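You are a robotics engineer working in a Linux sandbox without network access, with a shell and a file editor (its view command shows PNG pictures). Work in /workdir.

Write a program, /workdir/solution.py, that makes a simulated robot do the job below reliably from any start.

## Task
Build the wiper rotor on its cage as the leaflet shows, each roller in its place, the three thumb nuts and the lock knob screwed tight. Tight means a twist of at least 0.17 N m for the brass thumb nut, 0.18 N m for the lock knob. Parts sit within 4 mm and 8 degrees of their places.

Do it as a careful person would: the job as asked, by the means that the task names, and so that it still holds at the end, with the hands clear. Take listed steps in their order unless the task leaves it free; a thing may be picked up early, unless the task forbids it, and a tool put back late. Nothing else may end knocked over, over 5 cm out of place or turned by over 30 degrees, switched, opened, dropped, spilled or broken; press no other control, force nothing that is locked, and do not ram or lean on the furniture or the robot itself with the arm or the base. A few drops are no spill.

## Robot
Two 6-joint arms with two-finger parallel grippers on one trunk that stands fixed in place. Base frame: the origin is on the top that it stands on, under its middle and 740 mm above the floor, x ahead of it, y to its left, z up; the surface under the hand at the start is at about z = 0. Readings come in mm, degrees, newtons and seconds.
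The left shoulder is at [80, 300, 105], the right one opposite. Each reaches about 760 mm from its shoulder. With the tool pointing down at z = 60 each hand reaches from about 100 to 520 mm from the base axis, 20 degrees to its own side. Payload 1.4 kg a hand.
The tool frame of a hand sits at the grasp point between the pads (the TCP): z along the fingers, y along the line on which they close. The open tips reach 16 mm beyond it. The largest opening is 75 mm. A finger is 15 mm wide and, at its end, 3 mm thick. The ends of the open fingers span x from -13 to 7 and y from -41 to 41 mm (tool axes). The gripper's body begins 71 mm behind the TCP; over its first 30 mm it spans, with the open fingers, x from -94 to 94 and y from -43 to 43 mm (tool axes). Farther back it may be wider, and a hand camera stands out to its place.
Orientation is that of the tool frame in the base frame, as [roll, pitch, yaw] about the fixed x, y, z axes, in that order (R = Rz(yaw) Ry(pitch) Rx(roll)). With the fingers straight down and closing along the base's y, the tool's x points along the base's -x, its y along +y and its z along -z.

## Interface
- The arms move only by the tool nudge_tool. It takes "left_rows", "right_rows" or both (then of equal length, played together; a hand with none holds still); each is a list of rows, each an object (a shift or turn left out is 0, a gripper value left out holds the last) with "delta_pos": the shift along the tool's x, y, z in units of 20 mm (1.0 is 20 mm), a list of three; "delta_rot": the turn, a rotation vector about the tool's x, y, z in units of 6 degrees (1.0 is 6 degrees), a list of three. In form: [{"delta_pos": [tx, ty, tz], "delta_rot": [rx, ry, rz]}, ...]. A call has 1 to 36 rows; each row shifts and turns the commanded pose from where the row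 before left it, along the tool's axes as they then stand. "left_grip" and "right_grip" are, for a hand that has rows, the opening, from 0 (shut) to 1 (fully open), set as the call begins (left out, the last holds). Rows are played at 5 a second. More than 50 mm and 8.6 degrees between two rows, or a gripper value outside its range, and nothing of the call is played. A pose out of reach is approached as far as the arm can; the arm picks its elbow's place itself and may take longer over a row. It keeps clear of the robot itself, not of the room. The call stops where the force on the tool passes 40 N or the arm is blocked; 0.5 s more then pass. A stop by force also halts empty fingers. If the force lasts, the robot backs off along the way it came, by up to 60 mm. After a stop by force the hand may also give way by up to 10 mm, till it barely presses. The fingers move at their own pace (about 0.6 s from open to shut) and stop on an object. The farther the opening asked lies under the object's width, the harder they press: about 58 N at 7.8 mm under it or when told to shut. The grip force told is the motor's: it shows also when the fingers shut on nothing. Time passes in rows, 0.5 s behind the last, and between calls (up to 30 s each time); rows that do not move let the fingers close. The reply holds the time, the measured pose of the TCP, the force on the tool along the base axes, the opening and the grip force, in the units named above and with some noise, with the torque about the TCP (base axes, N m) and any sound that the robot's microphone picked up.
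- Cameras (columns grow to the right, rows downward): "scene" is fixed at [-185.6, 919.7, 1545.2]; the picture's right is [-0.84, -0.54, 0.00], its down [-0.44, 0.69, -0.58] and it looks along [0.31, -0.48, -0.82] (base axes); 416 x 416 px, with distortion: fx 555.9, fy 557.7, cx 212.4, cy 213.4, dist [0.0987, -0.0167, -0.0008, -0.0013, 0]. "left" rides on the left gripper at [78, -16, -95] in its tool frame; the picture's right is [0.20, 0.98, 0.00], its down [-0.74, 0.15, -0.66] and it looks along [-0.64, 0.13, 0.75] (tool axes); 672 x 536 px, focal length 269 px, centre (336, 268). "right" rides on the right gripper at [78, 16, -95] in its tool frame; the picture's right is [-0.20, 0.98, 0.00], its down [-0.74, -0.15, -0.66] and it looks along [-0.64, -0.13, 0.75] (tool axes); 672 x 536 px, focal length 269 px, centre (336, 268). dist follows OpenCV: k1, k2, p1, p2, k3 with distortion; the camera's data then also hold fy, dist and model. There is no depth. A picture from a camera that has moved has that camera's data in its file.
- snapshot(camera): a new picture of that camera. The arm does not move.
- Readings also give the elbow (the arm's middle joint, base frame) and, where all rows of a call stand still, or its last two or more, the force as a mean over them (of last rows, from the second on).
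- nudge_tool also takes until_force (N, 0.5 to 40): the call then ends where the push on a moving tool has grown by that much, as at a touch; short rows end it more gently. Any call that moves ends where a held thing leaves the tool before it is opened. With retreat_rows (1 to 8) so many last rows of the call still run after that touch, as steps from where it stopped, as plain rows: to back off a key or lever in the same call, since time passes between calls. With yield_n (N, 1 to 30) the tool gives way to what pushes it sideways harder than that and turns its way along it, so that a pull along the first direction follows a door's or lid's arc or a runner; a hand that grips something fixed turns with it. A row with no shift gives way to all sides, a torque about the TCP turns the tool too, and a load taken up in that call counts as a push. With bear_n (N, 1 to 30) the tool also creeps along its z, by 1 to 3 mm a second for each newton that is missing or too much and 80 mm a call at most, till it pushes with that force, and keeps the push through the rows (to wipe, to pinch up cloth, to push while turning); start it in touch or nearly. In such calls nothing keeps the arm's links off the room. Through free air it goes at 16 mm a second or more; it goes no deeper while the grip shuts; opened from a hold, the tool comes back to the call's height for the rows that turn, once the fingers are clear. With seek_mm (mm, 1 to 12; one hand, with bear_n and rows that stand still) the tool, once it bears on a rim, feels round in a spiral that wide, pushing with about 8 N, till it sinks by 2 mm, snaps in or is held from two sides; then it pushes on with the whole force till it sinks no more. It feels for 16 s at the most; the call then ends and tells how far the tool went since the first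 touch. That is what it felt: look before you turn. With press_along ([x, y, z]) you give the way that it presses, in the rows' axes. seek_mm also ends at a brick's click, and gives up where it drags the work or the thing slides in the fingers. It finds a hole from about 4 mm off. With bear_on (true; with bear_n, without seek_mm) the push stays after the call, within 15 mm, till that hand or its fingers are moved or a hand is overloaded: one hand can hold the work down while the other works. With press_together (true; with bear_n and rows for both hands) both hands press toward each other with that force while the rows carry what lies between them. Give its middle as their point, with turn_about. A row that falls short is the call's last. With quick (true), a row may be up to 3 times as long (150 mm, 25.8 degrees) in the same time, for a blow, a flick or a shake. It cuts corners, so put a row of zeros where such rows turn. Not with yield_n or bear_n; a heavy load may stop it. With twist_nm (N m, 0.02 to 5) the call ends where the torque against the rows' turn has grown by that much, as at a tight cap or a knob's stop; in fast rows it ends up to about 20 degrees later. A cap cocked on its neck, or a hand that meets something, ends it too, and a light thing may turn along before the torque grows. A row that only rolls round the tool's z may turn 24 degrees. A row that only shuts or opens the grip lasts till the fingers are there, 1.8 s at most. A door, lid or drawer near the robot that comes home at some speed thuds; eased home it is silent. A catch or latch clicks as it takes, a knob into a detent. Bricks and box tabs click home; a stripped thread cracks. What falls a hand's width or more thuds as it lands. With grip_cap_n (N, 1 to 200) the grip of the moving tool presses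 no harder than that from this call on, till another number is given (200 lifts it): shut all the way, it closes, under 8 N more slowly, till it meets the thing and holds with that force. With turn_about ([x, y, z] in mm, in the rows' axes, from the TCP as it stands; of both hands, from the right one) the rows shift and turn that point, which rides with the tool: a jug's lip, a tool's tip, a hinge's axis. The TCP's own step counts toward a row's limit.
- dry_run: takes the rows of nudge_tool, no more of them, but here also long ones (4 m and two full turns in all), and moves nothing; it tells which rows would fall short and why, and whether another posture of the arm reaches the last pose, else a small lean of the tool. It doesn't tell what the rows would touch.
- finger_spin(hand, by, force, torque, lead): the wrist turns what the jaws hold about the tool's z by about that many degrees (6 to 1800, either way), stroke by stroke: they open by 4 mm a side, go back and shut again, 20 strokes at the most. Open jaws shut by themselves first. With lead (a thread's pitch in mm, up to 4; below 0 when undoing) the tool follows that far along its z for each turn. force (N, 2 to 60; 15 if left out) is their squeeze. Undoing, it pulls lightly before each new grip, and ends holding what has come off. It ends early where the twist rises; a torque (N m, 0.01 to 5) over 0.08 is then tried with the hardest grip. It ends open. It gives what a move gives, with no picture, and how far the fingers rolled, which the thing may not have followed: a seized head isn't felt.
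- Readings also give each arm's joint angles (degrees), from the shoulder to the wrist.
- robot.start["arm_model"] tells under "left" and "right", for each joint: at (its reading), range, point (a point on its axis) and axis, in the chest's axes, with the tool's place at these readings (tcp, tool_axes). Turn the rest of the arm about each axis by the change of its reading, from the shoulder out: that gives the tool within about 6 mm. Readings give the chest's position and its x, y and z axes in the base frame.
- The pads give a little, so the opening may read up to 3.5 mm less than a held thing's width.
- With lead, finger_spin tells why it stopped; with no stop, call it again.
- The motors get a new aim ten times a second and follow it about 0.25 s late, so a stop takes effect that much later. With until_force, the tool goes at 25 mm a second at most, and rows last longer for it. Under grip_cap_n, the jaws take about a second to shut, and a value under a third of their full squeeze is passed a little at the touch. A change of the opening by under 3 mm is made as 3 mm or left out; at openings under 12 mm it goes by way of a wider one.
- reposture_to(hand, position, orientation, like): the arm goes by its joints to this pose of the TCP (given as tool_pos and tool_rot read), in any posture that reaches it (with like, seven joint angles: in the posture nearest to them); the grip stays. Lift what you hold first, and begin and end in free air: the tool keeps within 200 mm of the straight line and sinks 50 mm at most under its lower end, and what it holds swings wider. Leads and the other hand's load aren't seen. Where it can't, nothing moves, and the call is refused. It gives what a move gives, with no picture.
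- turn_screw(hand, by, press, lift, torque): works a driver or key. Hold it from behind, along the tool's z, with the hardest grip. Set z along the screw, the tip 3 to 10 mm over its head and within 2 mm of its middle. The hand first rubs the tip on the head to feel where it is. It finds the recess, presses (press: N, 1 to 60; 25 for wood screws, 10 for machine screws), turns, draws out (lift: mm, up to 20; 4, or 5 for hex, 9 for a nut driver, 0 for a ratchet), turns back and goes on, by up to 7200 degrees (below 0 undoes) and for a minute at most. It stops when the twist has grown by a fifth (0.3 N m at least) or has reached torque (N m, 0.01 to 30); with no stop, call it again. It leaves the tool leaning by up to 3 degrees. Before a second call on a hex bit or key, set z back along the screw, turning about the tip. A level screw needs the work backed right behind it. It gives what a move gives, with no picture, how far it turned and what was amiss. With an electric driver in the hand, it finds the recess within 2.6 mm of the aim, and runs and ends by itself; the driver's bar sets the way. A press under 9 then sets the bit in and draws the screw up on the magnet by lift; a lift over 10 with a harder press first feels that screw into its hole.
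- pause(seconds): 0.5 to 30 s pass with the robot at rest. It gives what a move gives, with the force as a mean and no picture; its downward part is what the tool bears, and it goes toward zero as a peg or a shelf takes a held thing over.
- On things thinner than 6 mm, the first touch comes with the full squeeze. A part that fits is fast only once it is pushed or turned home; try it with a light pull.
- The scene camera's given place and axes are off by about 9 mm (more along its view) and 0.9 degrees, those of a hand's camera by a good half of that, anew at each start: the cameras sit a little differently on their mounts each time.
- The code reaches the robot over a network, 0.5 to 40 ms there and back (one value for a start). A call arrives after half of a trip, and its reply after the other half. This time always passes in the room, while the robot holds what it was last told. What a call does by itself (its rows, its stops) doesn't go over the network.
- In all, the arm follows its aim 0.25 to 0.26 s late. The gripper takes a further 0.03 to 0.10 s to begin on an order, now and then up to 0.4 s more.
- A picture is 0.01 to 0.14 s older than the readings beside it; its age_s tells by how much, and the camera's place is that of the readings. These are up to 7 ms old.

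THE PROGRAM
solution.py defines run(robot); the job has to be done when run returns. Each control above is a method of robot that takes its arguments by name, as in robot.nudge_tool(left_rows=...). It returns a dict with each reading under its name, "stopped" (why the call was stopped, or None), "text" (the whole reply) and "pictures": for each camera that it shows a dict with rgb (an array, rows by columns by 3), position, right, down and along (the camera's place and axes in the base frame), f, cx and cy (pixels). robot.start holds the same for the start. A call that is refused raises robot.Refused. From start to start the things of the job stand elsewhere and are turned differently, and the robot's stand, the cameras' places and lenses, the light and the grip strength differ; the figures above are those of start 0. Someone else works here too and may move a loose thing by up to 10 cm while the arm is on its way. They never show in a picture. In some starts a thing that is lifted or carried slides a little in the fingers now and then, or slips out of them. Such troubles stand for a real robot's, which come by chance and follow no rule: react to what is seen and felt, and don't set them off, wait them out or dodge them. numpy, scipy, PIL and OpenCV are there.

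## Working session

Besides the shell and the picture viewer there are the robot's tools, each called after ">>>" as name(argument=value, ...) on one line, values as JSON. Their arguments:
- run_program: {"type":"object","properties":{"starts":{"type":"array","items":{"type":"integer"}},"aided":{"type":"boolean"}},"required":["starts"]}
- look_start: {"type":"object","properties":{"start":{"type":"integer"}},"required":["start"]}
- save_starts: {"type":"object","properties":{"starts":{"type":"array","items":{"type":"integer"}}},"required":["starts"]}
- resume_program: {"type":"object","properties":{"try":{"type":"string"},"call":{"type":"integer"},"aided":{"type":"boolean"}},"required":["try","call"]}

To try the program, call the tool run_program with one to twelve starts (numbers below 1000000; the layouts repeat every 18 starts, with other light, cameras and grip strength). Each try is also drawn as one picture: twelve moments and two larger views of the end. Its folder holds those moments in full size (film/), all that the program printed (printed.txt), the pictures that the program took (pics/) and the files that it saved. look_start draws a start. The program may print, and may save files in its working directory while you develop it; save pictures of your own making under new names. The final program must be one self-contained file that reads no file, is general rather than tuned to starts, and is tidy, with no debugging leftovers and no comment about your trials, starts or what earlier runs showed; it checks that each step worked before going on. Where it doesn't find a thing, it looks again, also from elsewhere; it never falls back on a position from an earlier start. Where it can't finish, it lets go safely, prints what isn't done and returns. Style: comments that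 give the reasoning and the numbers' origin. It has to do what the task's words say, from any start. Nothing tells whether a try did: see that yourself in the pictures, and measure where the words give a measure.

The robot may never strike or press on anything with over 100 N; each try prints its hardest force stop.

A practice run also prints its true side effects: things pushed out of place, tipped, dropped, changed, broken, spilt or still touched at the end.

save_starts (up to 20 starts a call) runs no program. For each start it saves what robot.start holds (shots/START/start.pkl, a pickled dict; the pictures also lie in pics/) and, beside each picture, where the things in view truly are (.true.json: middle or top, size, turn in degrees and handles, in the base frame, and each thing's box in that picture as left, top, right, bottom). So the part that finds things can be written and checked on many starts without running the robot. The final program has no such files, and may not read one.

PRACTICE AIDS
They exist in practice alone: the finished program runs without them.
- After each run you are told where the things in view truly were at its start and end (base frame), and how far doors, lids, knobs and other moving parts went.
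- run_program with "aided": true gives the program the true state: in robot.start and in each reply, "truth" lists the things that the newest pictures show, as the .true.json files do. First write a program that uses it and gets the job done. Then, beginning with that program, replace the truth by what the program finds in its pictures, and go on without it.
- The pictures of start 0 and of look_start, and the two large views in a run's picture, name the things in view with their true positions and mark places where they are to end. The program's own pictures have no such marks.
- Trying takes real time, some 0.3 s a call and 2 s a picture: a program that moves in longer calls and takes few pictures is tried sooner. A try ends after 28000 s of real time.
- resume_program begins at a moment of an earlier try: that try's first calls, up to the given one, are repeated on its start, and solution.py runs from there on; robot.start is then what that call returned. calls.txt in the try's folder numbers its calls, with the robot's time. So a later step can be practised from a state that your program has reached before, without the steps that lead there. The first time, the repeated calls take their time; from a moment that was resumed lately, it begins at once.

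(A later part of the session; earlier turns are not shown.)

```bash
cd /workdir && ls -la . src runs && wc -l src/*.py *.py && cat src/a_head.py src/b_arm.py
```

```text
.:
total 464
drwxr-xr-x  9 agent agent   4096 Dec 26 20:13 .
drwxr-xr-x 22 root  root    4096 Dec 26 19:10 ..
-rw-r--r--  1 agent agent    266 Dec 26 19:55 build.py
-rw-r--r--  1 agent agent   3103 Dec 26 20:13 dev.py
-rw-r--r--  1 agent agent   2108 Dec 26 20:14 exp.py
-rw-r--r--  1 agent agent   1046 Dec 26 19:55 fake.py
-rw-r--r--  1 agent agent   1261 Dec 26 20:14 hooks.py
-rw-r--r--  1 agent agent   4403 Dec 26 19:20 lib0.py
drwxr-xr-x  2 agent agent   4096 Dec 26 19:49 old
drwxr-xr-x  2 agent agent   4096 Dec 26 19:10 pics
drwxr-xr-x 25 agent agent   4096 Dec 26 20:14 runs
drwxr-xr-x 20 agent agent   4096 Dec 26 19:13 shots
-rw-r--r--  1 agent agent    560 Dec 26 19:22 show.py
-rw-r--r--  1 agent agent 222145 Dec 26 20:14 solution.py
drwxr-xr-x  2 agent agent   4096 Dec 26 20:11 src
drwxr-xr-x  3 agent agent   4096 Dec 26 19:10 start0
-rw-r--r--  1 agent agent 173100 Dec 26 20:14 state.py
-rw-r--r--  1 agent agent    625 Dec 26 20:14 t1.py
drwxr-xr-x  2 agent agent   4096 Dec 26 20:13 v

runs:
total 100
drwxr-xr-x 25 agent agent 4096 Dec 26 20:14 .
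drwxr-xr-x  9 agent agent 4096 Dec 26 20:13 ..
drwxr-xr-x  4 agent agent 4096 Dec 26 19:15 002_start0
drwxr-xr-x  4 agent agent 4096 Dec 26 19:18 003_start0
drwxr-xr-x  4 agent agent 4096 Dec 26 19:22 004_start0
drwxr-xr-x  4 agent agent 4096 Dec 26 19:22 004_start1
drwxr-xr-x  4 agent agent 4096 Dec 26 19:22 004_start2
drwxr-xr-x  4 agent agent 4096 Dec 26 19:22 004_start3
drwxr-xr-x  4 agent agent 4096 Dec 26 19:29 005_start0
drwxr-xr-x  4 agent agent 4096 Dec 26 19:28 005_start1
drwxr-xr-x  4 agent agent 4096 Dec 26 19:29 005_start2
drwxr-xr-x  4 agent agent 4096 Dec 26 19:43 006_start0
drwxr-xr-x  4 agent agent 4096 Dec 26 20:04 007_start0
drwxr-xr-x  4 agent agent 4096 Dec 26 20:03 007_start15
drwxr-xr-x  4 agent agent 4096 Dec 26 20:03 007_start17
drwxr-xr-x  4 agent agent 4096 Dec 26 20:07 008_start1
drwxr-xr-x  4 agent agent 4096 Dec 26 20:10 008_start2
drwxr-xr-x  4 agent agent 4096 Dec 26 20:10 008_start3
drwxr-xr-x  4 agent agent 4096 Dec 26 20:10 008_start4
drwxr-xr-x  4 agent agent 4096 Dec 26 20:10 008_start5
drwxr-xr-x  4 agent agent 4096 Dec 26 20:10 008_start6
drwxr-xr-x  4 agent agent 4096 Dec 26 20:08 008_start7
drwxr-xr-x  4 agent agent 4096 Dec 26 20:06 008_start8
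drwxr-xr-x  3 agent agent 4096 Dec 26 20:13 009_start0
drwxr-xr-x  4 agent agent 4096 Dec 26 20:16 010_start0

src:
total 68
drwxr-xr-x 2 agent agent  4096 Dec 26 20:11 .
drwxr-xr-x 9 agent agent  4096 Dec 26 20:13 ..
-rw-r--r-- 1 agent agent  2261 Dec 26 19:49 a_head.py
-rw-r--r-- 1 agent agent  5306 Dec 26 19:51 b_arm.py
-rw-r--r-- 1 agent agent 10959 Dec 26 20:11 c_see.py
-rw-r--r-- 1 agent agent  2225 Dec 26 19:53 d_models.py
-rw-r--r-- 1 agent agent 12786 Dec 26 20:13 e_move.py
-rw-r--r-- 1 agent agent  5134 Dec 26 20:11 f_calib.py
-rw-r--r-- 1 agent agent  7001 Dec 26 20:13 g_survey.py
    89 src/a_head.py
   108 src/b_arm.py
   224 src/c_see.py
    39 src/d_models.py
   253 src/e_move.py
   104 src/f_calib.py
   141 src/g_survey.py
     5 build.py
    51 dev.py
    30 exp.py
    20 fake.py
    26 hooks.py
    86 lib0.py
     9 show.py
  1020 solution.py
     2 state.py
     8 t1.py
  2215 total
"""Builds the wiper rotor on its cage.

All lengths are in mm and all angles in degrees.  The "world" frame is that of
the jig: its origin lies on the table under the middle of the cage, x points to
the green dot and z up.  Poses are 4 x 4 matrices.
"""
import math
import re

import cv2
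import numpy as np
from scipy import ndimage
from scipy.spatial import ConvexHull, cKDTree


class Failed(Exception):
    """A step did not work; the text says which."""


# ---------------------------------------------------------------- geometry

X, Y, Z = np.eye(3)


def unit(v):
    return v / (np.linalg.norm(v, axis=-1, keepdims=True) + 1e-12)


def rmat(rotation_vector):
    return cv2.Rodrigues(np.radians(np.asarray(rotation_vector, float)))[0]


def rvec(matrix):
    return np.degrees(cv2.Rodrigues(np.ascontiguousarray(matrix[:3, :3]))[0].ravel())


def pose(at=(0, 0, 0), turn=None):
    T = np.eye(4)
    T[:3, 3] = at
    if turn is not None:
        T[:3, :3] = turn
    return T


def inv(T):
    return pose(-T[:3, :3].T @ T[:3, 3], T[:3, :3].T)


def apply(T, points):
    return np.asarray(points, float) @ T[:3, :3].T + T[:3, 3]


def shifted(T, by):
    return pose(T[:3, 3] + by, T[:3, :3])


def twisted(T, twist, about=None):
    """T turned by twist[3:] about a point (its own origin if none is given), then shifted by twist[:3]."""
    about = T[:3, 3] if about is None else about
    R = rmat(twist[3:])
    return pose(about + R @ (T[:3, 3] - about) + twist[:3], R @ T[:3, :3])


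def between(A, B):
    """The twist that takes pose A to pose B."""
    return np.r_[B[:3, 3] - A[:3, 3], rvec(B[:3, :3] @ A[:3, :3].T)]


def angle(a, b):
    return math.degrees(math.acos(np.clip(unit(a) @ unit(b), -1, 1)))


def heading(v):
    return math.degrees(math.atan2(v[1], v[0]))


def wrap(a, period=360):
    return (a + period / 2) % period - period / 2


def polar(radius, bearing, z=0.0):
    return np.array([radius * math.cos(math.radians(bearing)), radius * math.sin(math.radians(bearing)), z])


def tool_turn(bearing, pitch, roll=0.0):
    """Fingers down, then leant by pitch so that they point toward the bearing; the camera hangs behind."""
    return rmat(Z * bearing) @ rmat(-Y * pitch) @ rmat(Z * roll) @ np.diag([-1.0, 1.0, -1.0])


# ---------------------------------------------------------------- the arms

# Joint ranges and link lengths are those of robot.start["arm_model"].  Of its seven readings the
# third is a dummy that stays at 0; it is left out here.
LOW = np.array([-148.0, -88, 2, -88, 2, -118])
HIGH = np.array([173.0, 118, 175, 88, 178, 118])
UPPER_ARM, FOREARM, WRIST = 264.0, np.array([245.0, 0, 60]), 74.0
HAND = np.array([166.3, 0, -44])  # wrist centre to TCP, along and across the last axis
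TO_TOOL = rmat(Y * 90)

# Where an arm truly is differs from its readings by: the place of its foot (6 numbers), a zero
# error of each joint (6), a sag of each joint under gravity (6, degrees per N m) and the place
# of its camera on the hand (6).  These are fitted to pictures, from the following means and spreads.
FOOT, ZERO, SAG, MOUNT = slice(0, 6), slice(6, 12), slice(12, 18), slice(18, 24)
ERROR_MEAN = np.r_[np.zeros(12), 0, 0.03, 0.06, 0.4, 1.0, 0.5, np.zeros(6)]
ERROR_SPREAD = np.array([60, 60, 8, 0.7, 0.7, 4, 0.01, 2.5, 2.5, 2.5, 2.5, 2.5,
                         0.01, 0.02, 0.03, 0.1, 0.3, 0.5, 4, 4, 4, 0.5, 0.5, 0.5])


class Arm:
    """The geometry of one arm: as the robot reckons it (base frame) and as it truly is (world frame)."""

    def __init__(self, side, mount):
        self.side = side  # 1 left, -1 right
        self.shoulder = np.array([60, 300.0 * side, 105])
        self.told_mount = mount
        self.errors = ERROR_MEAN.copy()
        self.placement = np.eye(4)  # base frame to world, roughly; the FOOT errors refine it

    def chain(self, q):
        """The joints' places, their axes and the tool's pose, in the base frame."""
        s = self.side
        R1 = rmat(Z * -s * q[0])
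        R2 = R1 @ rmat(Y * q[1])
        R3 = R1 @ rmat(Y * (q[1] + q[2] - 90))
        R4 = R1 @ rmat(Y * (q[1] + q[2] + q[3] - 90))
        R5 = R4 @ rmat(Z * s * (q[4] - 90))
        R6 = R5 @ rmat(X * -s * q[5])
        places = np.cumsum([self.shoulder, 20 * R1[:, 0], UPPER_ARM * R2[:, 2], R3 @ FOREARM,
                            WRIST * R4[:, 0], np.zeros(3)], axis=0)
        axes = np.array([-s * Z, R1[:, 1], R1[:, 1], R1[:, 1], s * R4[:, 2], -s * R5[:, 0]])
        return places, axes, pose(places[5] + R6 @ HAND, R6 @ TO_TOOL)

    def read_pose(self, q):
        return self.chain(q)[2]

    def read_joints(self, T):
        """The joint angles for a tool pose in the base frame (elbow up), or None where it is too far."""
        R6 = T[:3, :3] @ TO_TOOL.T
        w = T[:3, 3] - R6 @ HAND - self.shoulder
        swing = heading(w)
        M = rmat(Z * -swing) @ R6
        dip = math.atan2(-M[2, 0], M[0, 0])
        out = math.hypot(w[0], w[1]) - 20 - WRIST * math.cos(dip)
        up = w[2] + WRIST * math.sin(dip)
        a, b, c = UPPER_ARM, np.linalg.norm(FOREARM), math.hypot(out, up)
        if not abs(a - b) < c < a + b:
            return None
        q2 = 90 - math.degrees(math.atan2(up, out) + math.acos((a * a + c * c - b * b) / (2 * a * c)))
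        q3 = 180 - math.degrees(math.acos((a * a + b * b - c * c) / (2 * a * b)) - math.atan2(FOREARM[2], FOREARM[0]))
        s = self.side
        return np.array([-s * swing, q2, q3, math.degrees(dip) - q2 - q3 + 90,
                         90 + s * math.degrees(math.asin(np.clip(M[1, 0], -1, 1))),
                         -s * math.degrees(math.atan2(-M[1, 2], M[1, 1]))])

    def gravity(self, q):
        """The torque of gravity on each joint, N m.  The masses are rough; the SAG numbers scale them."""
        p, axes, T = self.chain(q)
        middles = np.array([(p[1] + p[2]) / 2, (p[2] + p[3]) / 2, (p[3] + p[4]) / 2, p[4], apply(T, [-40, 0, -90])])
        weights = 9.81e-3 * np.array([1.2, 1.0, 0.45, 0.4, 0.7])
        levers = np.array([weights[first:] @ (middles[first:] - p[j]) for j, first in enumerate((0, 0, 1, 2, 3, 4))])
        return axes[:, 1] * levers[:, 0] - axes[:, 0] * levers[:, 1]

    def foot(self, errors=None):
        e = self.errors if errors is None else errors
        return twisted(self.placement, e[FOOT], apply(self.placement, self.shoulder))

    def true_joints(self, q, errors=None):
        e = self.errors if errors is None else errors
        return q + e[ZERO] + e[SAG] * self.gravity(q)

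    def tool(self, q, errors=None):
        """Where the tool truly is, in the world, when the joints read q."""
        return self.foot(errors) @ self.read_pose(self.true_joints(q, errors))

    def mount(self, errors=None):
        return twisted(self.told_mount, (self.errors if errors is None else errors)[MOUNT])

    def camera(self, q, errors=None):
        return self.tool(q, errors) @ self.mount(errors)

    def solve(self, T, margin=2.0):
        """The readings at which the tool truly has the world pose T; None if that is too near a limit."""
        wanted = self.read_joints(inv(self.foot()) @ T)
        if wanted is None:
            return None
        q = wanted - self.errors[ZERO]
        for _ in range(2):
            q = q + wanted - self.true_joints(q)
        # Below 32 degrees the elbow is so straight that small steps of the tool need large ones of it.
        return q if room(q) >= margin and q[2] > 32 else None


def room(q):
    """How far the joints are from their nearest limit."""
    return min((q - LOW).min(), (HIGH - q).min())
```

```bash
cd /workdir && cat src/c_see.py src/d_models.py
```

```text
# ---------------------------------------------------------------- shapes and their edges in pictures


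def circle(radius, z, at=(0, 0), count=None):
    """Points on a level circle, each with its tangent (rows of six numbers)."""
    count = count or int(np.clip(radius * 2, 8, 48))
    a = (np.arange(count) + 0.5) * 2 * np.pi / count
    return np.c_[at[0] + radius * np.cos(a), at[1] + radius * np.sin(a), np.full(count, z), -np.sin(a), np.cos(a), 0 * a]


def segment(a, b, count):
    a, b = np.asarray(a, float), np.asarray(b, float)
    t = (np.arange(count)[:, None] + 1) / (count + 1)
    return np.c_[a + t * (b - a), np.tile(unit(b - a), (count, 1))]


def polygon(corners, z, spacing):
    corners = np.c_[corners, np.full(len(corners), z)]
    return np.vstack([segment(a, b, max(2, int(np.linalg.norm(b - a) / spacing)))
                      for a, b in zip(corners, np.roll(corners, -1, axis=0))])


def drum(radius, bottom, top, bore=0.0, at=(0, 0)):
    return [at[0], at[1], radius, bottom, top, bore]


class Shape:
    """A body made of upright cylinders ("drums"), with further edges and cylinders that only hide things."""

    def __init__(self, drums=(), edges=(), fillers=()):
        self.drums = np.reshape(drums, (-1, 6)).astype(float)
        self.solids = np.reshape(list(drums) + list(fillers), (-1, 6)).astype(float)
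        edges = list(edges)
        for x, y, radius, bottom, top, bore in self.drums:
            edges += [circle(r, z, (x, y)) for r in (radius, bore) if r for z in (bottom, top)]
        self.edges = np.vstack(edges)

    def outline(self, eye):
        """The fixed edges and the two flanks of each drum as seen from the eye (own frame)."""
        rows = [self.edges]
        for x, y, radius, bottom, top, _ in self.drums:
            away = math.hypot(eye[0] - x, eye[1] - y)
            if away > radius and top - bottom > 5:
                facing, half = heading(eye - [x, y, 0]), math.degrees(math.acos(radius / away))
                for bearing in (facing - half, facing + half):
                    foot = polar(radius, bearing) + [x, y, 0]
                    rows.append(segment(foot + Z * bottom, foot + Z * top, int(np.clip((top - bottom) / 3, 3, 16))))
        return np.vstack(rows)

    def hides(self, points, eye):
        """Whether the body lies between each point and the eye.  It is shrunk a little, to spare its own edges."""
        x, y, radius, bottom, top, bore = self.solids.T
        ray = (eye - points)[:, :, None] + 1e-9
        ox, oy = points[:, 0:1] - x, points[:, 1:2] - y
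        a = ray[:, 0] ** 2 + ray[:, 1] ** 2
        b = ox * ray[:, 0] + oy * ray[:, 1]
        c = ox ** 2 + oy ** 2
        root = np.sqrt(np.maximum(b * b - a * (c - (radius - 0.3) ** 2), 0))
        low, high = (bottom + 0.3 - points[:, 2:3]) / ray[:, 2], (top - 0.3 - points[:, 2:3]) / ray[:, 2]
        enter = np.maximum(np.maximum((-b - root) / a, np.minimum(low, high)), 0)
        leave = np.minimum(np.minimum((-b + root) / a, np.maximum(low, high)), 1)
        through_bore = np.maximum((a * enter + 2 * b) * enter, (a * leave + 2 * b) * leave) + c < (bore + 0.3) ** 2
        return ((leave > enter) & ~(through_bore & (bore > 0))).any(axis=1)


class Thing:
    def __init__(self, kind, shape, T):
        self.kind, self.shape, self.T = kind, shape, T

    @property
    def at(self):
        return self.T[:3, 3]

    def hides(self, points, eye):
        back = inv(self.T)
        return self.shape.hides(apply(back, points), apply(back, eye))


# The mat covers most of each picture.  Each picture is scaled so that the mat takes this colour, which
# takes out the camera's gain and colour cast.
MAT_COLOUR = np.array([83, 118, 100], np.float32)


class View:
    """One picture of a hand's camera, with the readings at which it was taken."""

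    def __init__(self, arm, q, gap, picture):
        self.arm, self.q, self.gap = arm, q, gap
        self.rgb = np.asarray(picture["rgb"], np.float32)
        self.size = np.array(self.rgb.shape[1::-1])
        self.f = picture["f"]
        self.centre = np.array([picture["cx"], picture["cy"]]) - 0.5
        smooth = cv2.GaussianBlur(self.rgb, (0, 0), 0.7) + 4
        few = smooth[::3, ::3].reshape(-1, 3)
        green = few[(few[:, 1] > 1.2 * few[:, 0]) & (few[:, 1] > 1.03 * few[:, 2]) & (few[:, 1] > 40)]
        self.mat = np.median(green, axis=0) if len(green) > 300 else MAT_COLOUR
        logs = np.log(smooth * (MAT_COLOUR / self.mat))
        # Redness and blueness are log ratios to green and so do not change in a shadow; lightness is 0 for the mat.
        self.red, self.blue = logs[..., 0] - logs[..., 1], logs[..., 2] - logs[..., 1]
        self.light = logs[..., 1] - math.log(MAT_COLOUR[1])
        self.update()

    def update(self, slack=np.zeros(6)):
        """Takes the camera's pose from the arm's present calibration; slack is what this one picture adds."""
        self.slack = slack
        self.T = twisted(self.arm.camera(self.q), slack)
        self.open = np.ones(self.rgb.shape[:2], np.uint8)
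        for corners in gripper_outline(self.gap) + [box((14, -94), (-64, 64), (-66, -125))]:
            pixels, _ = self.project(apply(self.tool, corners))
            cv2.fillConvexPoly(self.open, cv2.convexHull(np.round(pixels).astype(np.int32)), 0)
        self.open = cv2.erode(self.open, np.ones((5, 5), np.uint8), borderValue=0)

    @property
    def eye(self):
        return self.T[:3, 3]

    @property
    def tool(self):
        return self.T @ inv(self.arm.mount())

    def project(self, points):
        local = (points - self.eye) @ self.T[:3, :3]
        return local[..., :2] / np.maximum(local[..., 2:], 5) * self.f + self.centre, local[..., 2]

    def rays(self, pixels):
        flat = (np.asarray(pixels, float) - self.centre) / self.f
        return np.concatenate([flat, np.ones(flat.shape[:-1] + (1,))], axis=-1) @ self.T[:3, :3].T

    def on_level(self, pixels, z):
        """Where the pixels' rays meet the height z; rays that do not go down end far away."""
        rays = self.rays(pixels)
        return self.eye + rays * (z - self.eye[2]) / np.minimum(rays[..., 2:], -1e-3)

    def locate(self, points):
        """The pixel (row, column) of each point, and whether it is in the picture and clear of the gripper."""
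        pixels, depth = self.project(points)
        column, row = np.moveaxis(np.clip(np.round(pixels), 0, self.size - 1).astype(int), -1, 0)
        return (row, column), (self.open[row, column] > 0) & (depth > 20)


class Match:
    """The edges of a thing, each paired with the nearest strong edge of a picture within reach (pixels)."""

    def __init__(self, view, thing, reach, others=(), masked=True):
        rows = thing.shape.outline(apply(inv(thing.T), view.eye))
        points, tangents = apply(thing.T, rows[:, :3]), rows[:, 3:] @ thing.T[:3, :3].T
        keep = np.flatnonzero(view.locate(points)[1]) if masked else np.arange(len(points))
        for other in [thing] + [o for o in others if o is not thing and in_the_way(o, thing, view.eye)]:
            keep = keep[~other.hides(points[keep], view.eye)]
        points, tangents = points[keep], tangents[keep]
        pixels, depth = view.project(points)
        along = unit(view.project(points + 0.1 * tangents)[0] - pixels)
        across = along[:, ::-1] * [1, -1]
        self.points, self.pixels, self.reach = points, pixels, reach
        self.offset, self.strength = self.search(view, pixels, along, across, reach)
        # How the edge moves across itself in the picture when its point moves in the world.
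        flat = (pixels - view.centre) / view.f
        local = np.c_[across, -(across * flat).sum(axis=1)] * (view.f / depth)[:, None]
        self.gradient = local @ view.T[:3, :3].T

    @staticmethod
    def search(view, pixels, along, across, reach):
        if not len(pixels):
            return np.zeros(0), np.zeros(0)
        steps = np.arange(-reach - 1, reach + 1.01, 0.5)
        profile = 0
        for aside in (-0.7, 0, 0.7):
            grid = ((pixels + aside * along)[:, None] + steps[:, None] * across[:, None]).astype(np.float32)
            profile = profile + cv2.remap(view.rgb, grid[..., 0], grid[..., 1], cv2.INTER_CUBIC,
                                          borderMode=cv2.BORDER_REPLICATE) / 3
        slope = np.linalg.norm(profile[:, 2:] - profile[:, :-2], axis=2) * (MAT_COLOUR[1] / view.mat[1])
        before, here, after, steps = slope[:, :-2], slope[:, 1:-1], slope[:, 2:], steps[2:-2]
        # A slope of 40 grey levels a pixel is a plain edge; a stronger one farther off is no better.
        score = (here >= before) * (here >= after) * np.minimum(here, 40) * np.exp(-0.5 * (steps / (0.6 * reach)) ** 2)
        best = np.arange(len(pixels)), score.argmax(axis=1)
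        a, b, c = before[best], here[best], after[best]
        offset = steps[best[1]] + np.clip(0.25 * (a - c) / np.minimum(a - 2 * b + c, -1e-6), -0.5, 0.5)
        return offset, np.where((score[best] > 0) & (b > 7), np.minimum(b / 30, 1), 0)

    def weights(self):
        """Far pairs count less (Cauchy).  Neighbouring pairs share their errors, so all count as 25 at most."""
        noise = max(0.4, self.reach / 5)
        w = self.strength / (1 + (self.offset / (1.2 * noise)) ** 2)
        return w * min(1, 25 / (w.sum() + 1e-9)) / noise ** 2

    def rows(self, about):
        """The change of each edge's place for a twist of the thing about a point."""
        return np.c_[self.gradient, np.radians(np.cross(self.points - about, self.gradient))]

    def agreement(self, within=1.0):
        """How many of the edges that should show do show where they should (weak ones count less)."""
        return float((np.minimum(2 * self.strength, 1) * (abs(self.offset) < within)).sum())


def in_the_way(other, thing, eye):
    """A quick test, by bounding spheres, whether the other thing could hide some of this one."""
    def sphere(t):
        solids = t.shape.solids
        middle = (solids[:, 3].min() + solids[:, 4].max()) / 2
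        size = math.hypot((np.hypot(solids[:, 0], solids[:, 1]) + solids[:, 2]).max(), solids[:, 4].max() - middle)
        line = apply(t.T, Z * middle) - eye
        return line, math.degrees(math.asin(min(1, size / np.linalg.norm(line))))
    (a, wide_a), (b, wide_b) = sphere(other), sphere(thing)
    return angle(a, b) < wide_a + wide_b


class Equations:
    """Weighted least squares, gathered term by term."""

    def __init__(self, count):
        self.H, self.g = np.zeros((count, count)), np.zeros(count)

    def add(self, index, rows, wanted, weights):
        weighted = rows.T * weights
        self.H[np.ix_(index, index)] += weighted @ rows
        self.g[index] += weighted @ wanted

    def expect(self, index, wanted, spread):
        self.add(index, np.eye(len(index)), wanted, 1 / np.asarray(spread, float) ** 2)

    def solve(self):
        return np.linalg.solve(self.H, self.g)


# ---------------------------------------------------------------- what the gripper, the jig and the parts look like

# All sizes that the task does not give were measured in the hand cameras' pictures.


def box(x, y, z):
    return np.array([[a, b, c] for a in x for b in y for c in z], float)


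def finger_shape(sign):
    """Three straight pieces of one finger's outline, in the tool frame with y counted from its pad."""
    ends = np.array([[(6.76, 2.95, 11.4), (6.56, 6.6, -8.4)], [(6.65, 8.8, -16), (7.55, 19.85, -45)],
                     [(-11.5, -0.2, 7), (-52.7, 2.2, -37.8)]]) * [1, sign, 1]
    return Shape(edges=[segment(a, b, 12) for a, b in ends], fillers=[drum(0.5, -71, -70)])


FINGER_TIP = np.vstack([box((7, -4), (0, 2.6), (16,)), box((7, -30), (0, 7.5), (-12,))])
FINGER_ROOT = np.vstack([FINGER_TIP[4:], box((9, -74), (3, 26), (-57, -82)), box((-90,), (3, 26), (-62, -82))])
CARRIAGE = box((12, -94), (-46, 46), (-68, -96))


def gripper_outline(gap):
    """The gripper as convex pieces, each given by its corners."""
    return [(piece + Y * gap / 2) * [1, sign, 1] for piece in (FINGER_TIP, FINGER_ROOT) for sign in (1, -1)] + [CARRIAGE]


# The jig, measured in pictures from many sides.  Its rods are named by the dots at their feet.
RODS = {"green": polar(40, 0), "red": polar(40, 120), "yellow": polar(40, -120)}
DOTS = {"green": np.array([62.8, 0.8, 10]), "red": np.array([-30.75, 55, 10]), "yellow": np.array([-30.8, -53.2, 10])}
CAGE_TOP, ROD_SHOULDER, ROD_TOP = 18.0, 157.5, 175.0
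ROD_DRUMS = [d for at in RODS.values() for d in (drum(4, CAGE_TOP, ROD_SHOULDER, at=at), drum(3, ROD_SHOULDER, ROD_TOP, at=at))]
PLATE_EDGES = [polygon([(-79.8, -84.9), (74.4, -84.9), (74.4, 84.9), (-79.8, 84.9)], 10, 7),
               polygon([(-77.4, -42.8), (-66.1, -42.8), (-66.1, 42.8), (-77.4, 42.8)], 10, 5),
               circle(49.9, CAGE_TOP), circle(28.9, CAGE_TOP)] + [circle(9, 10, at) for at in DOTS.values()]
PLATE_FILLERS = [drum(49.9, 10, CAGE_TOP, 28.9)] + [drum(9, 10, 19, at=polar(52, b)) for b in (60, 180, 300)]
PLATE = Thing("jig", Shape(edges=PLATE_EDGES, fillers=PLATE_FILLERS + ROD_DRUMS), np.eye(4))
JIG = Thing("jig", Shape(ROD_DRUMS, PLATE_EDGES, PLATE_FILLERS), np.eye(4))
```

```bash
cd /workdir && cat src/e_move.py
```

```text
# ---------------------------------------------------------------- keeping clear of things


def surface(thing, spacing=5.0):
    """Points all over a thing, in the world."""
    rings = []
    for x, y, radius, bottom, top, bore in thing.shape.solids:
        levels = np.linspace(bottom, top, int((top - bottom) / spacing) + 2)
        lids = [(r, z) for r in np.arange(bore, radius - 2, spacing) for z in (bottom, top)]
        for r, z in [(radius, z) for z in levels] + lids:
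            rings.append(circle(r, z, (x, y), max(6, int(2 * np.pi * r / spacing)))[:, :3])
    return apply(thing.T, np.vstack(rings))


def limb_balls(arm, q):
    """The arm behind the gripper as a row of balls: their middles in the world and their radii."""
    places, axes, T = arm.chain(arm.true_joints(q))
    limbs = [(places[0] - Z * 90, places[0], 50), (places[1], places[2], 45), (places[2], places[3], 45),
             (places[3], places[4], 42), (places[4], places[4] + 55 * arm.side * axes[4], 35),
             (places[4], apply(T, [-44, 0, -110]), 34),
             (apply(T, [-15, 0, -125]), apply(T @ arm.told_mount, [0, 0, -25]), 12)]
    middles = [np.linspace(a, b, int(np.linalg.norm(b - a) / (0.6 * r)) + 2) for a, b, r in limbs]
    return apply(arm.foot(), np.vstack(middles)), np.repeat([r for _, _, r in limbs], [len(m) for m in middles])


def faces(corners):
    return np.unique(np.round(ConvexHull(corners).equations, 4), axis=0)


CAMERA_BOX = box((-16, 16), (-16, 16), (2, -36))  # in the camera's frame
TIP_FACES, ROOT_FACES, CARRIAGE_FACES, CAMERA_FACES = map(faces, (FINGER_TIP, FINGER_ROOT, CARRIAGE, CAMERA_BOX))


def outside(planes, points):
    """How far the nearest point is from a convex body, at the least."""
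    return (points @ planes[:, :3].T + planes[:, 3]).max(axis=1).min(initial=99.0)


class Obstacles:
    """Points on everything that a hand has to keep clear of."""

    def __init__(self, points):
        self.points = np.vstack(points)
        self.tree = cKDTree(self.points)

    def from_gripper(self, arm, T, gap):
        near = self.points[self.tree.query_ball_point(apply(T, [0, 0, -60]), 170)]
        local = apply(inv(T), near)
        folded = np.c_[local[:, 0], abs(local[:, 1]) - gap / 2, local[:, 2]]
        camera = T @ arm.told_mount
        return min(outside(TIP_FACES, folded), outside(ROOT_FACES, folded), outside(CARRIAGE_FACES, local),
                   outside(CAMERA_FACES, apply(inv(camera), near)),
                   apply(camera, CAMERA_BOX)[:, 2].min(), apply(T, gripper_outline(gap)[2])[:, 2].min(),
                   apply(T, gripper_outline(gap)[3])[:, 2].min())

    def from_limbs(self, arm, q):
        middles, radii = limb_balls(arm, q)
        moving = slice(8, None)  # the first balls are the arm's foot and shoulder
        return min((self.tree.query(middles[moving], distance_upper_bound=150)[0] - radii[moving]).min(),
                   (middles[moving, 2] - radii[moving]).min())

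    def clearance(self, arm, q, gap, load=None):
        """The least distance of the arm, and of a load given by points in the tool frame, from things and table."""
        T = arm.tool(q)
        least = min(self.from_gripper(arm, T, gap), self.from_limbs(arm, q), apply(T, [0, 0, 16])[2])
        if load is not None:
            load = apply(T, load)
            least = min(least, self.tree.query(load, distance_upper_bound=60)[0].min(), load[:, 2].min())
        return least


# ---------------------------------------------------------------- moving a hand

# Shoulder, elbow and wrist angles that carry the hand about 250 and 370 mm above the table.
HIGH_POSTURES = np.array([[-5.0, 80, 85], [-20, 80, 70]])
# A joint's turn by one degree moves the hand by about so many mm.
LEVER = np.array([7.0, 7, 6, 4.5, 3.5, 2.5])


def span(q0, q1):
    return float(np.linalg.norm((q1 - q0) * LEVER))


def eased(count):
    """Shares of a way that begin and end slowly, so that the trailing arm neither cuts corners nor swings."""
    rows = np.arange(count)
    pace = np.minimum(np.minimum(rows, rows[::-1]) * 0.4 + 0.25, 1)
    return np.cumsum(pace) / pace.sum()


class Hand:
    def __init__(self, robot, name):
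        self.robot, self.name = robot, name
        start = robot.start
        picture = start["pictures"][name]
        camera = pose(picture["position"], np.array([picture["right"], picture["down"], picture["along"]]).T)
        self.arm = Arm(1 if name == "left" else -1, inv(self.told_pose(start)) @ camera)
        self.note(start)
        # Rows go on from the last commanded pose, which no reading gives; "aim" keeps track of it.
        self.aim = self.q.copy()
        self.lag = np.zeros(6)  # by how much the aim has to lead the readings
        self.opening = self.gap
        self.held = None  # a Thing whose pose is in the tool frame

    def told_pose(self, reply):
        roll, pitch, yaw = reply[self.name + "_tool_rot"]
        return pose(reply[self.name + "_tool_pos"], rmat(Z * yaw) @ rmat(Y * pitch) @ rmat(X * roll))

    def note(self, reply):
        self.reply = reply
        # The tool's pose is read to 0.1 mm, which is finer than the joints' own readings of 0.1 degrees.
        self.q = self.arm.read_joints(self.told_pose(reply))
        if self.q is None:
            self.q = np.delete(np.array(reply[self.name + "_joint angles"], float), 2)
        self.gap = reply[self.name + "_finger_gap"]
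        self.force = np.array(reply.get(self.name + "_mean force", reply[self.name + "_contact_force"]), float)
        self.torque = np.array(reply[self.name + "_ft_torque"], float)

    @property
    def tool(self):
        return self.arm.tool(self.q)

    @property
    def goal(self):
        """The world pose that the tool was last sent to."""
        return self.arm.tool(self.aim - self.lag)

    def look(self):
        picture = self.robot.snapshot(camera=self.name)["pictures"][self.name]
        return View(self.arm, self.q, self.gap, picture)

    def play(self, goals, opening=None, **options):
        """Sends the hand through joint readings, one a row.  Returns why it ended early, or None."""
        if opening is not None:
            self.opening = opening
            options[self.name + "_grip"] = float(np.clip(opening / 75, 0, 1))
        for first in range(0, len(goals), 36):
            aims = [self.aim] + [q + self.lag for q in goals[first:first + 36]]
            poses = [self.arm.read_pose(q) for q in aims]
            steps = [inv(a) @ b for a, b in zip(poses, poses[1:])]
            rows = [{"delta_pos": (s[:3, 3] / 20).tolist(), "delta_rot": (rvec(s) / 6).tolist()} for s in steps]
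            self.note(self.robot.nudge_tool(**{self.name + "_rows": rows}, **options))
            self.aim = aims[-1]
            short = re.search(r".*(out of reach|short by).*", self.reply["text"])
            why = self.reply["stopped"] or (short and short.group(0))
            if why:
                # The command is left about where the tool got to on its way.
                way = np.vstack([np.linspace(a, b, 20) for a, b in zip(aims, aims[1:])])
                self.aim = min(way, key=lambda q: span(q, self.q))
                return why
        return None

    def still(self, rows):
        return [self.aim - self.lag] * rows

    def grip(self, opening, rows=4, **options):
        return self.play(self.still(rows), opening, **options)

    def joint_rows(self, q0, q1):
        for count in range(int(span(q0, q1) / 80) + 2, 400):
            goals = [q0 + share * (q1 - q0) for share in eased(count)]
            poses = [self.arm.read_pose(q) for q in [q0] + goals]
            steps = np.array([between(a, b) for a, b in zip(poses, poses[1:])])
            # A row may have 50 mm and 8.6 degrees.
            if np.linalg.norm(steps[:, :3], axis=1).max() < 48 and np.linalg.norm(steps[:, 3:], axis=1).max() < 8.4:
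                return goals

    def line_rows(self, T, step=12.0, start=None, about=None, turn_step=4.0):
        """Readings along the straight line to the world pose T; None if the arm cannot follow it.

        The point "about" (tool frame) is the one that goes straight.
        """
        offset = pose((0, 0, 0) if about is None else about)
        start = (self.goal if start is None else start) @ offset
        twist = between(start, T @ offset)
        count = int(max(np.linalg.norm(twist[:3]) / step, np.linalg.norm(twist[3:]) / turn_step)) + 1
        goals = [self.arm.solve(twisted(start, twist * (i + 1) / count) @ inv(offset), 0.3) for i in range(count)]
        return None if any(q is None for q in goals) else goals

    def line(self, T, step=12.0, about=None, **options):
        goals = self.line_rows(T, step, about=about)
        if goals is None:
            raise Failed(f"the {self.name} arm cannot follow a straight line from here")
        return self.play(goals, **options)

    def route(self, target, obstacles, margin=25.0):
        """The corners of a short way in joint space that keeps the margin, save near its two ends."""
        start, gap = self.aim - self.lag, max(self.gap, self.opening)
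        load = None if self.held is None else surface(self.held, 8)
        ends = [(q, obstacles.clearance(self.arm, q, gap, load)) for q in (start, target)]
        known = {}

        def free(a, b):
            def allowed(q):
                needed = min([margin] + [clear - 1.5 + 0.12 * span(q, end) for end, clear in ends])
                return obstacles.clearance(self.arm, q, gap, load) >= needed
            key = a.tobytes() + b.tobytes()
            if key not in known:
                way = np.linspace(a, b, int(span(a, b) / 20) + 2)[1:]
                known[key] = all(map(allowed, way[2::5])) and all(map(allowed, way))
            return known[key]

        def raised(share, height, posture):
            q = start + share * (target - start)
            q[1:4] += height * (posture - q[1:4])
            return q

        lifts = [(0.2, HIGH_POSTURES[0])] + [(height, posture) for posture in HIGH_POSTURES for height in (0.4, 0.7, 1)]
        ways = [[]] + [[raised(share, *lift)] for share in np.linspace(0, 1, 5) for lift in lifts]
        ways += [[raised(a, *first), raised(1 - b, *second)] for a in (0, 0.2) for b in (0, 0.2)
                 for first in lifts for second in lifts]
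        ways.sort(key=lambda way: sum(map(span, [start] + way, way + [target])))
        # Where none of these will do, ways by chance may: over one corner, or out, up, over and in again.
        chance = np.random.default_rng(0)
        detours = [[raised(chance.random(), *lifts[i]) + chance.normal(0, 100 / LEVER)] for i in chance.integers(0, 7, 200)]
        detours += [[start + chance.normal(0, 40 / LEVER), raised(0.1, *lifts[i]), raised(0.9, *lifts[i]),
                     target + chance.normal(0, 40 / LEVER)] for i in chance.integers(1, 7, 300)]
        for way in ways + detours:
            if all(room(q) > 1 and q[2] > 32 for q in way) and all(map(free, [start] + way, way + [target])):
                return way + [target]
        return None

    def travel(self, target, obstacles, opening=None):
        corners = self.route(target, obstacles)
        if corners is None:
            raise Failed(f"there is no free way for the {self.name} arm")
        starts = [self.aim - self.lag] + corners
        return self.settle(target, [q for a, b in zip(starts, corners) for q in self.joint_rows(a, b)], opening)

    def approach_rows(self, q):
        """A last small swing into q that is the same each time, so that friction and play always lie alike.

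        Shoulder, elbow and wrist pitch turn as they do when the hand goes down, which is what comes next.
        """
        lower = self.arm.solve(shifted(self.arm.tool(q), -Z * 3), -5)
        sense = np.ones(6) if lower is None else np.where(lower < q, -1.0, 1.0)
        sense[[0, 4, 5]] = 1
        back = q - sense * np.minimum([0.9, 0.7, 0.9, 0.9, 1.0, 1.0], np.maximum(np.where(sense > 0, q - LOW, HIGH - q) - 0.5, 0))
        return sense, [back, back] + [back + share * (q - back) for share in (0.4, 0.7, 0.9, 1, 1)]

    def settle(self, q, rows=(), opening=None):
        """Plays the rows, then swings into q.  Returns the twist by which the tool missed it."""
        sense, swing = self.approach_rows(q)
        # Coming in like that, each joint stays about a third of a degree short of its command.
        self.lag = 0.33 * sense
        why = self.play(list(rows) + swing, opening)
        if why:
            raise Failed(f"the {self.name} arm was stopped: {why}")
        # What is left over is mostly a drift of the command; booking it so takes it out of the next move.
        self.aim = self.q + self.lag
        return between(self.tool, self.arm.tool(q))
```

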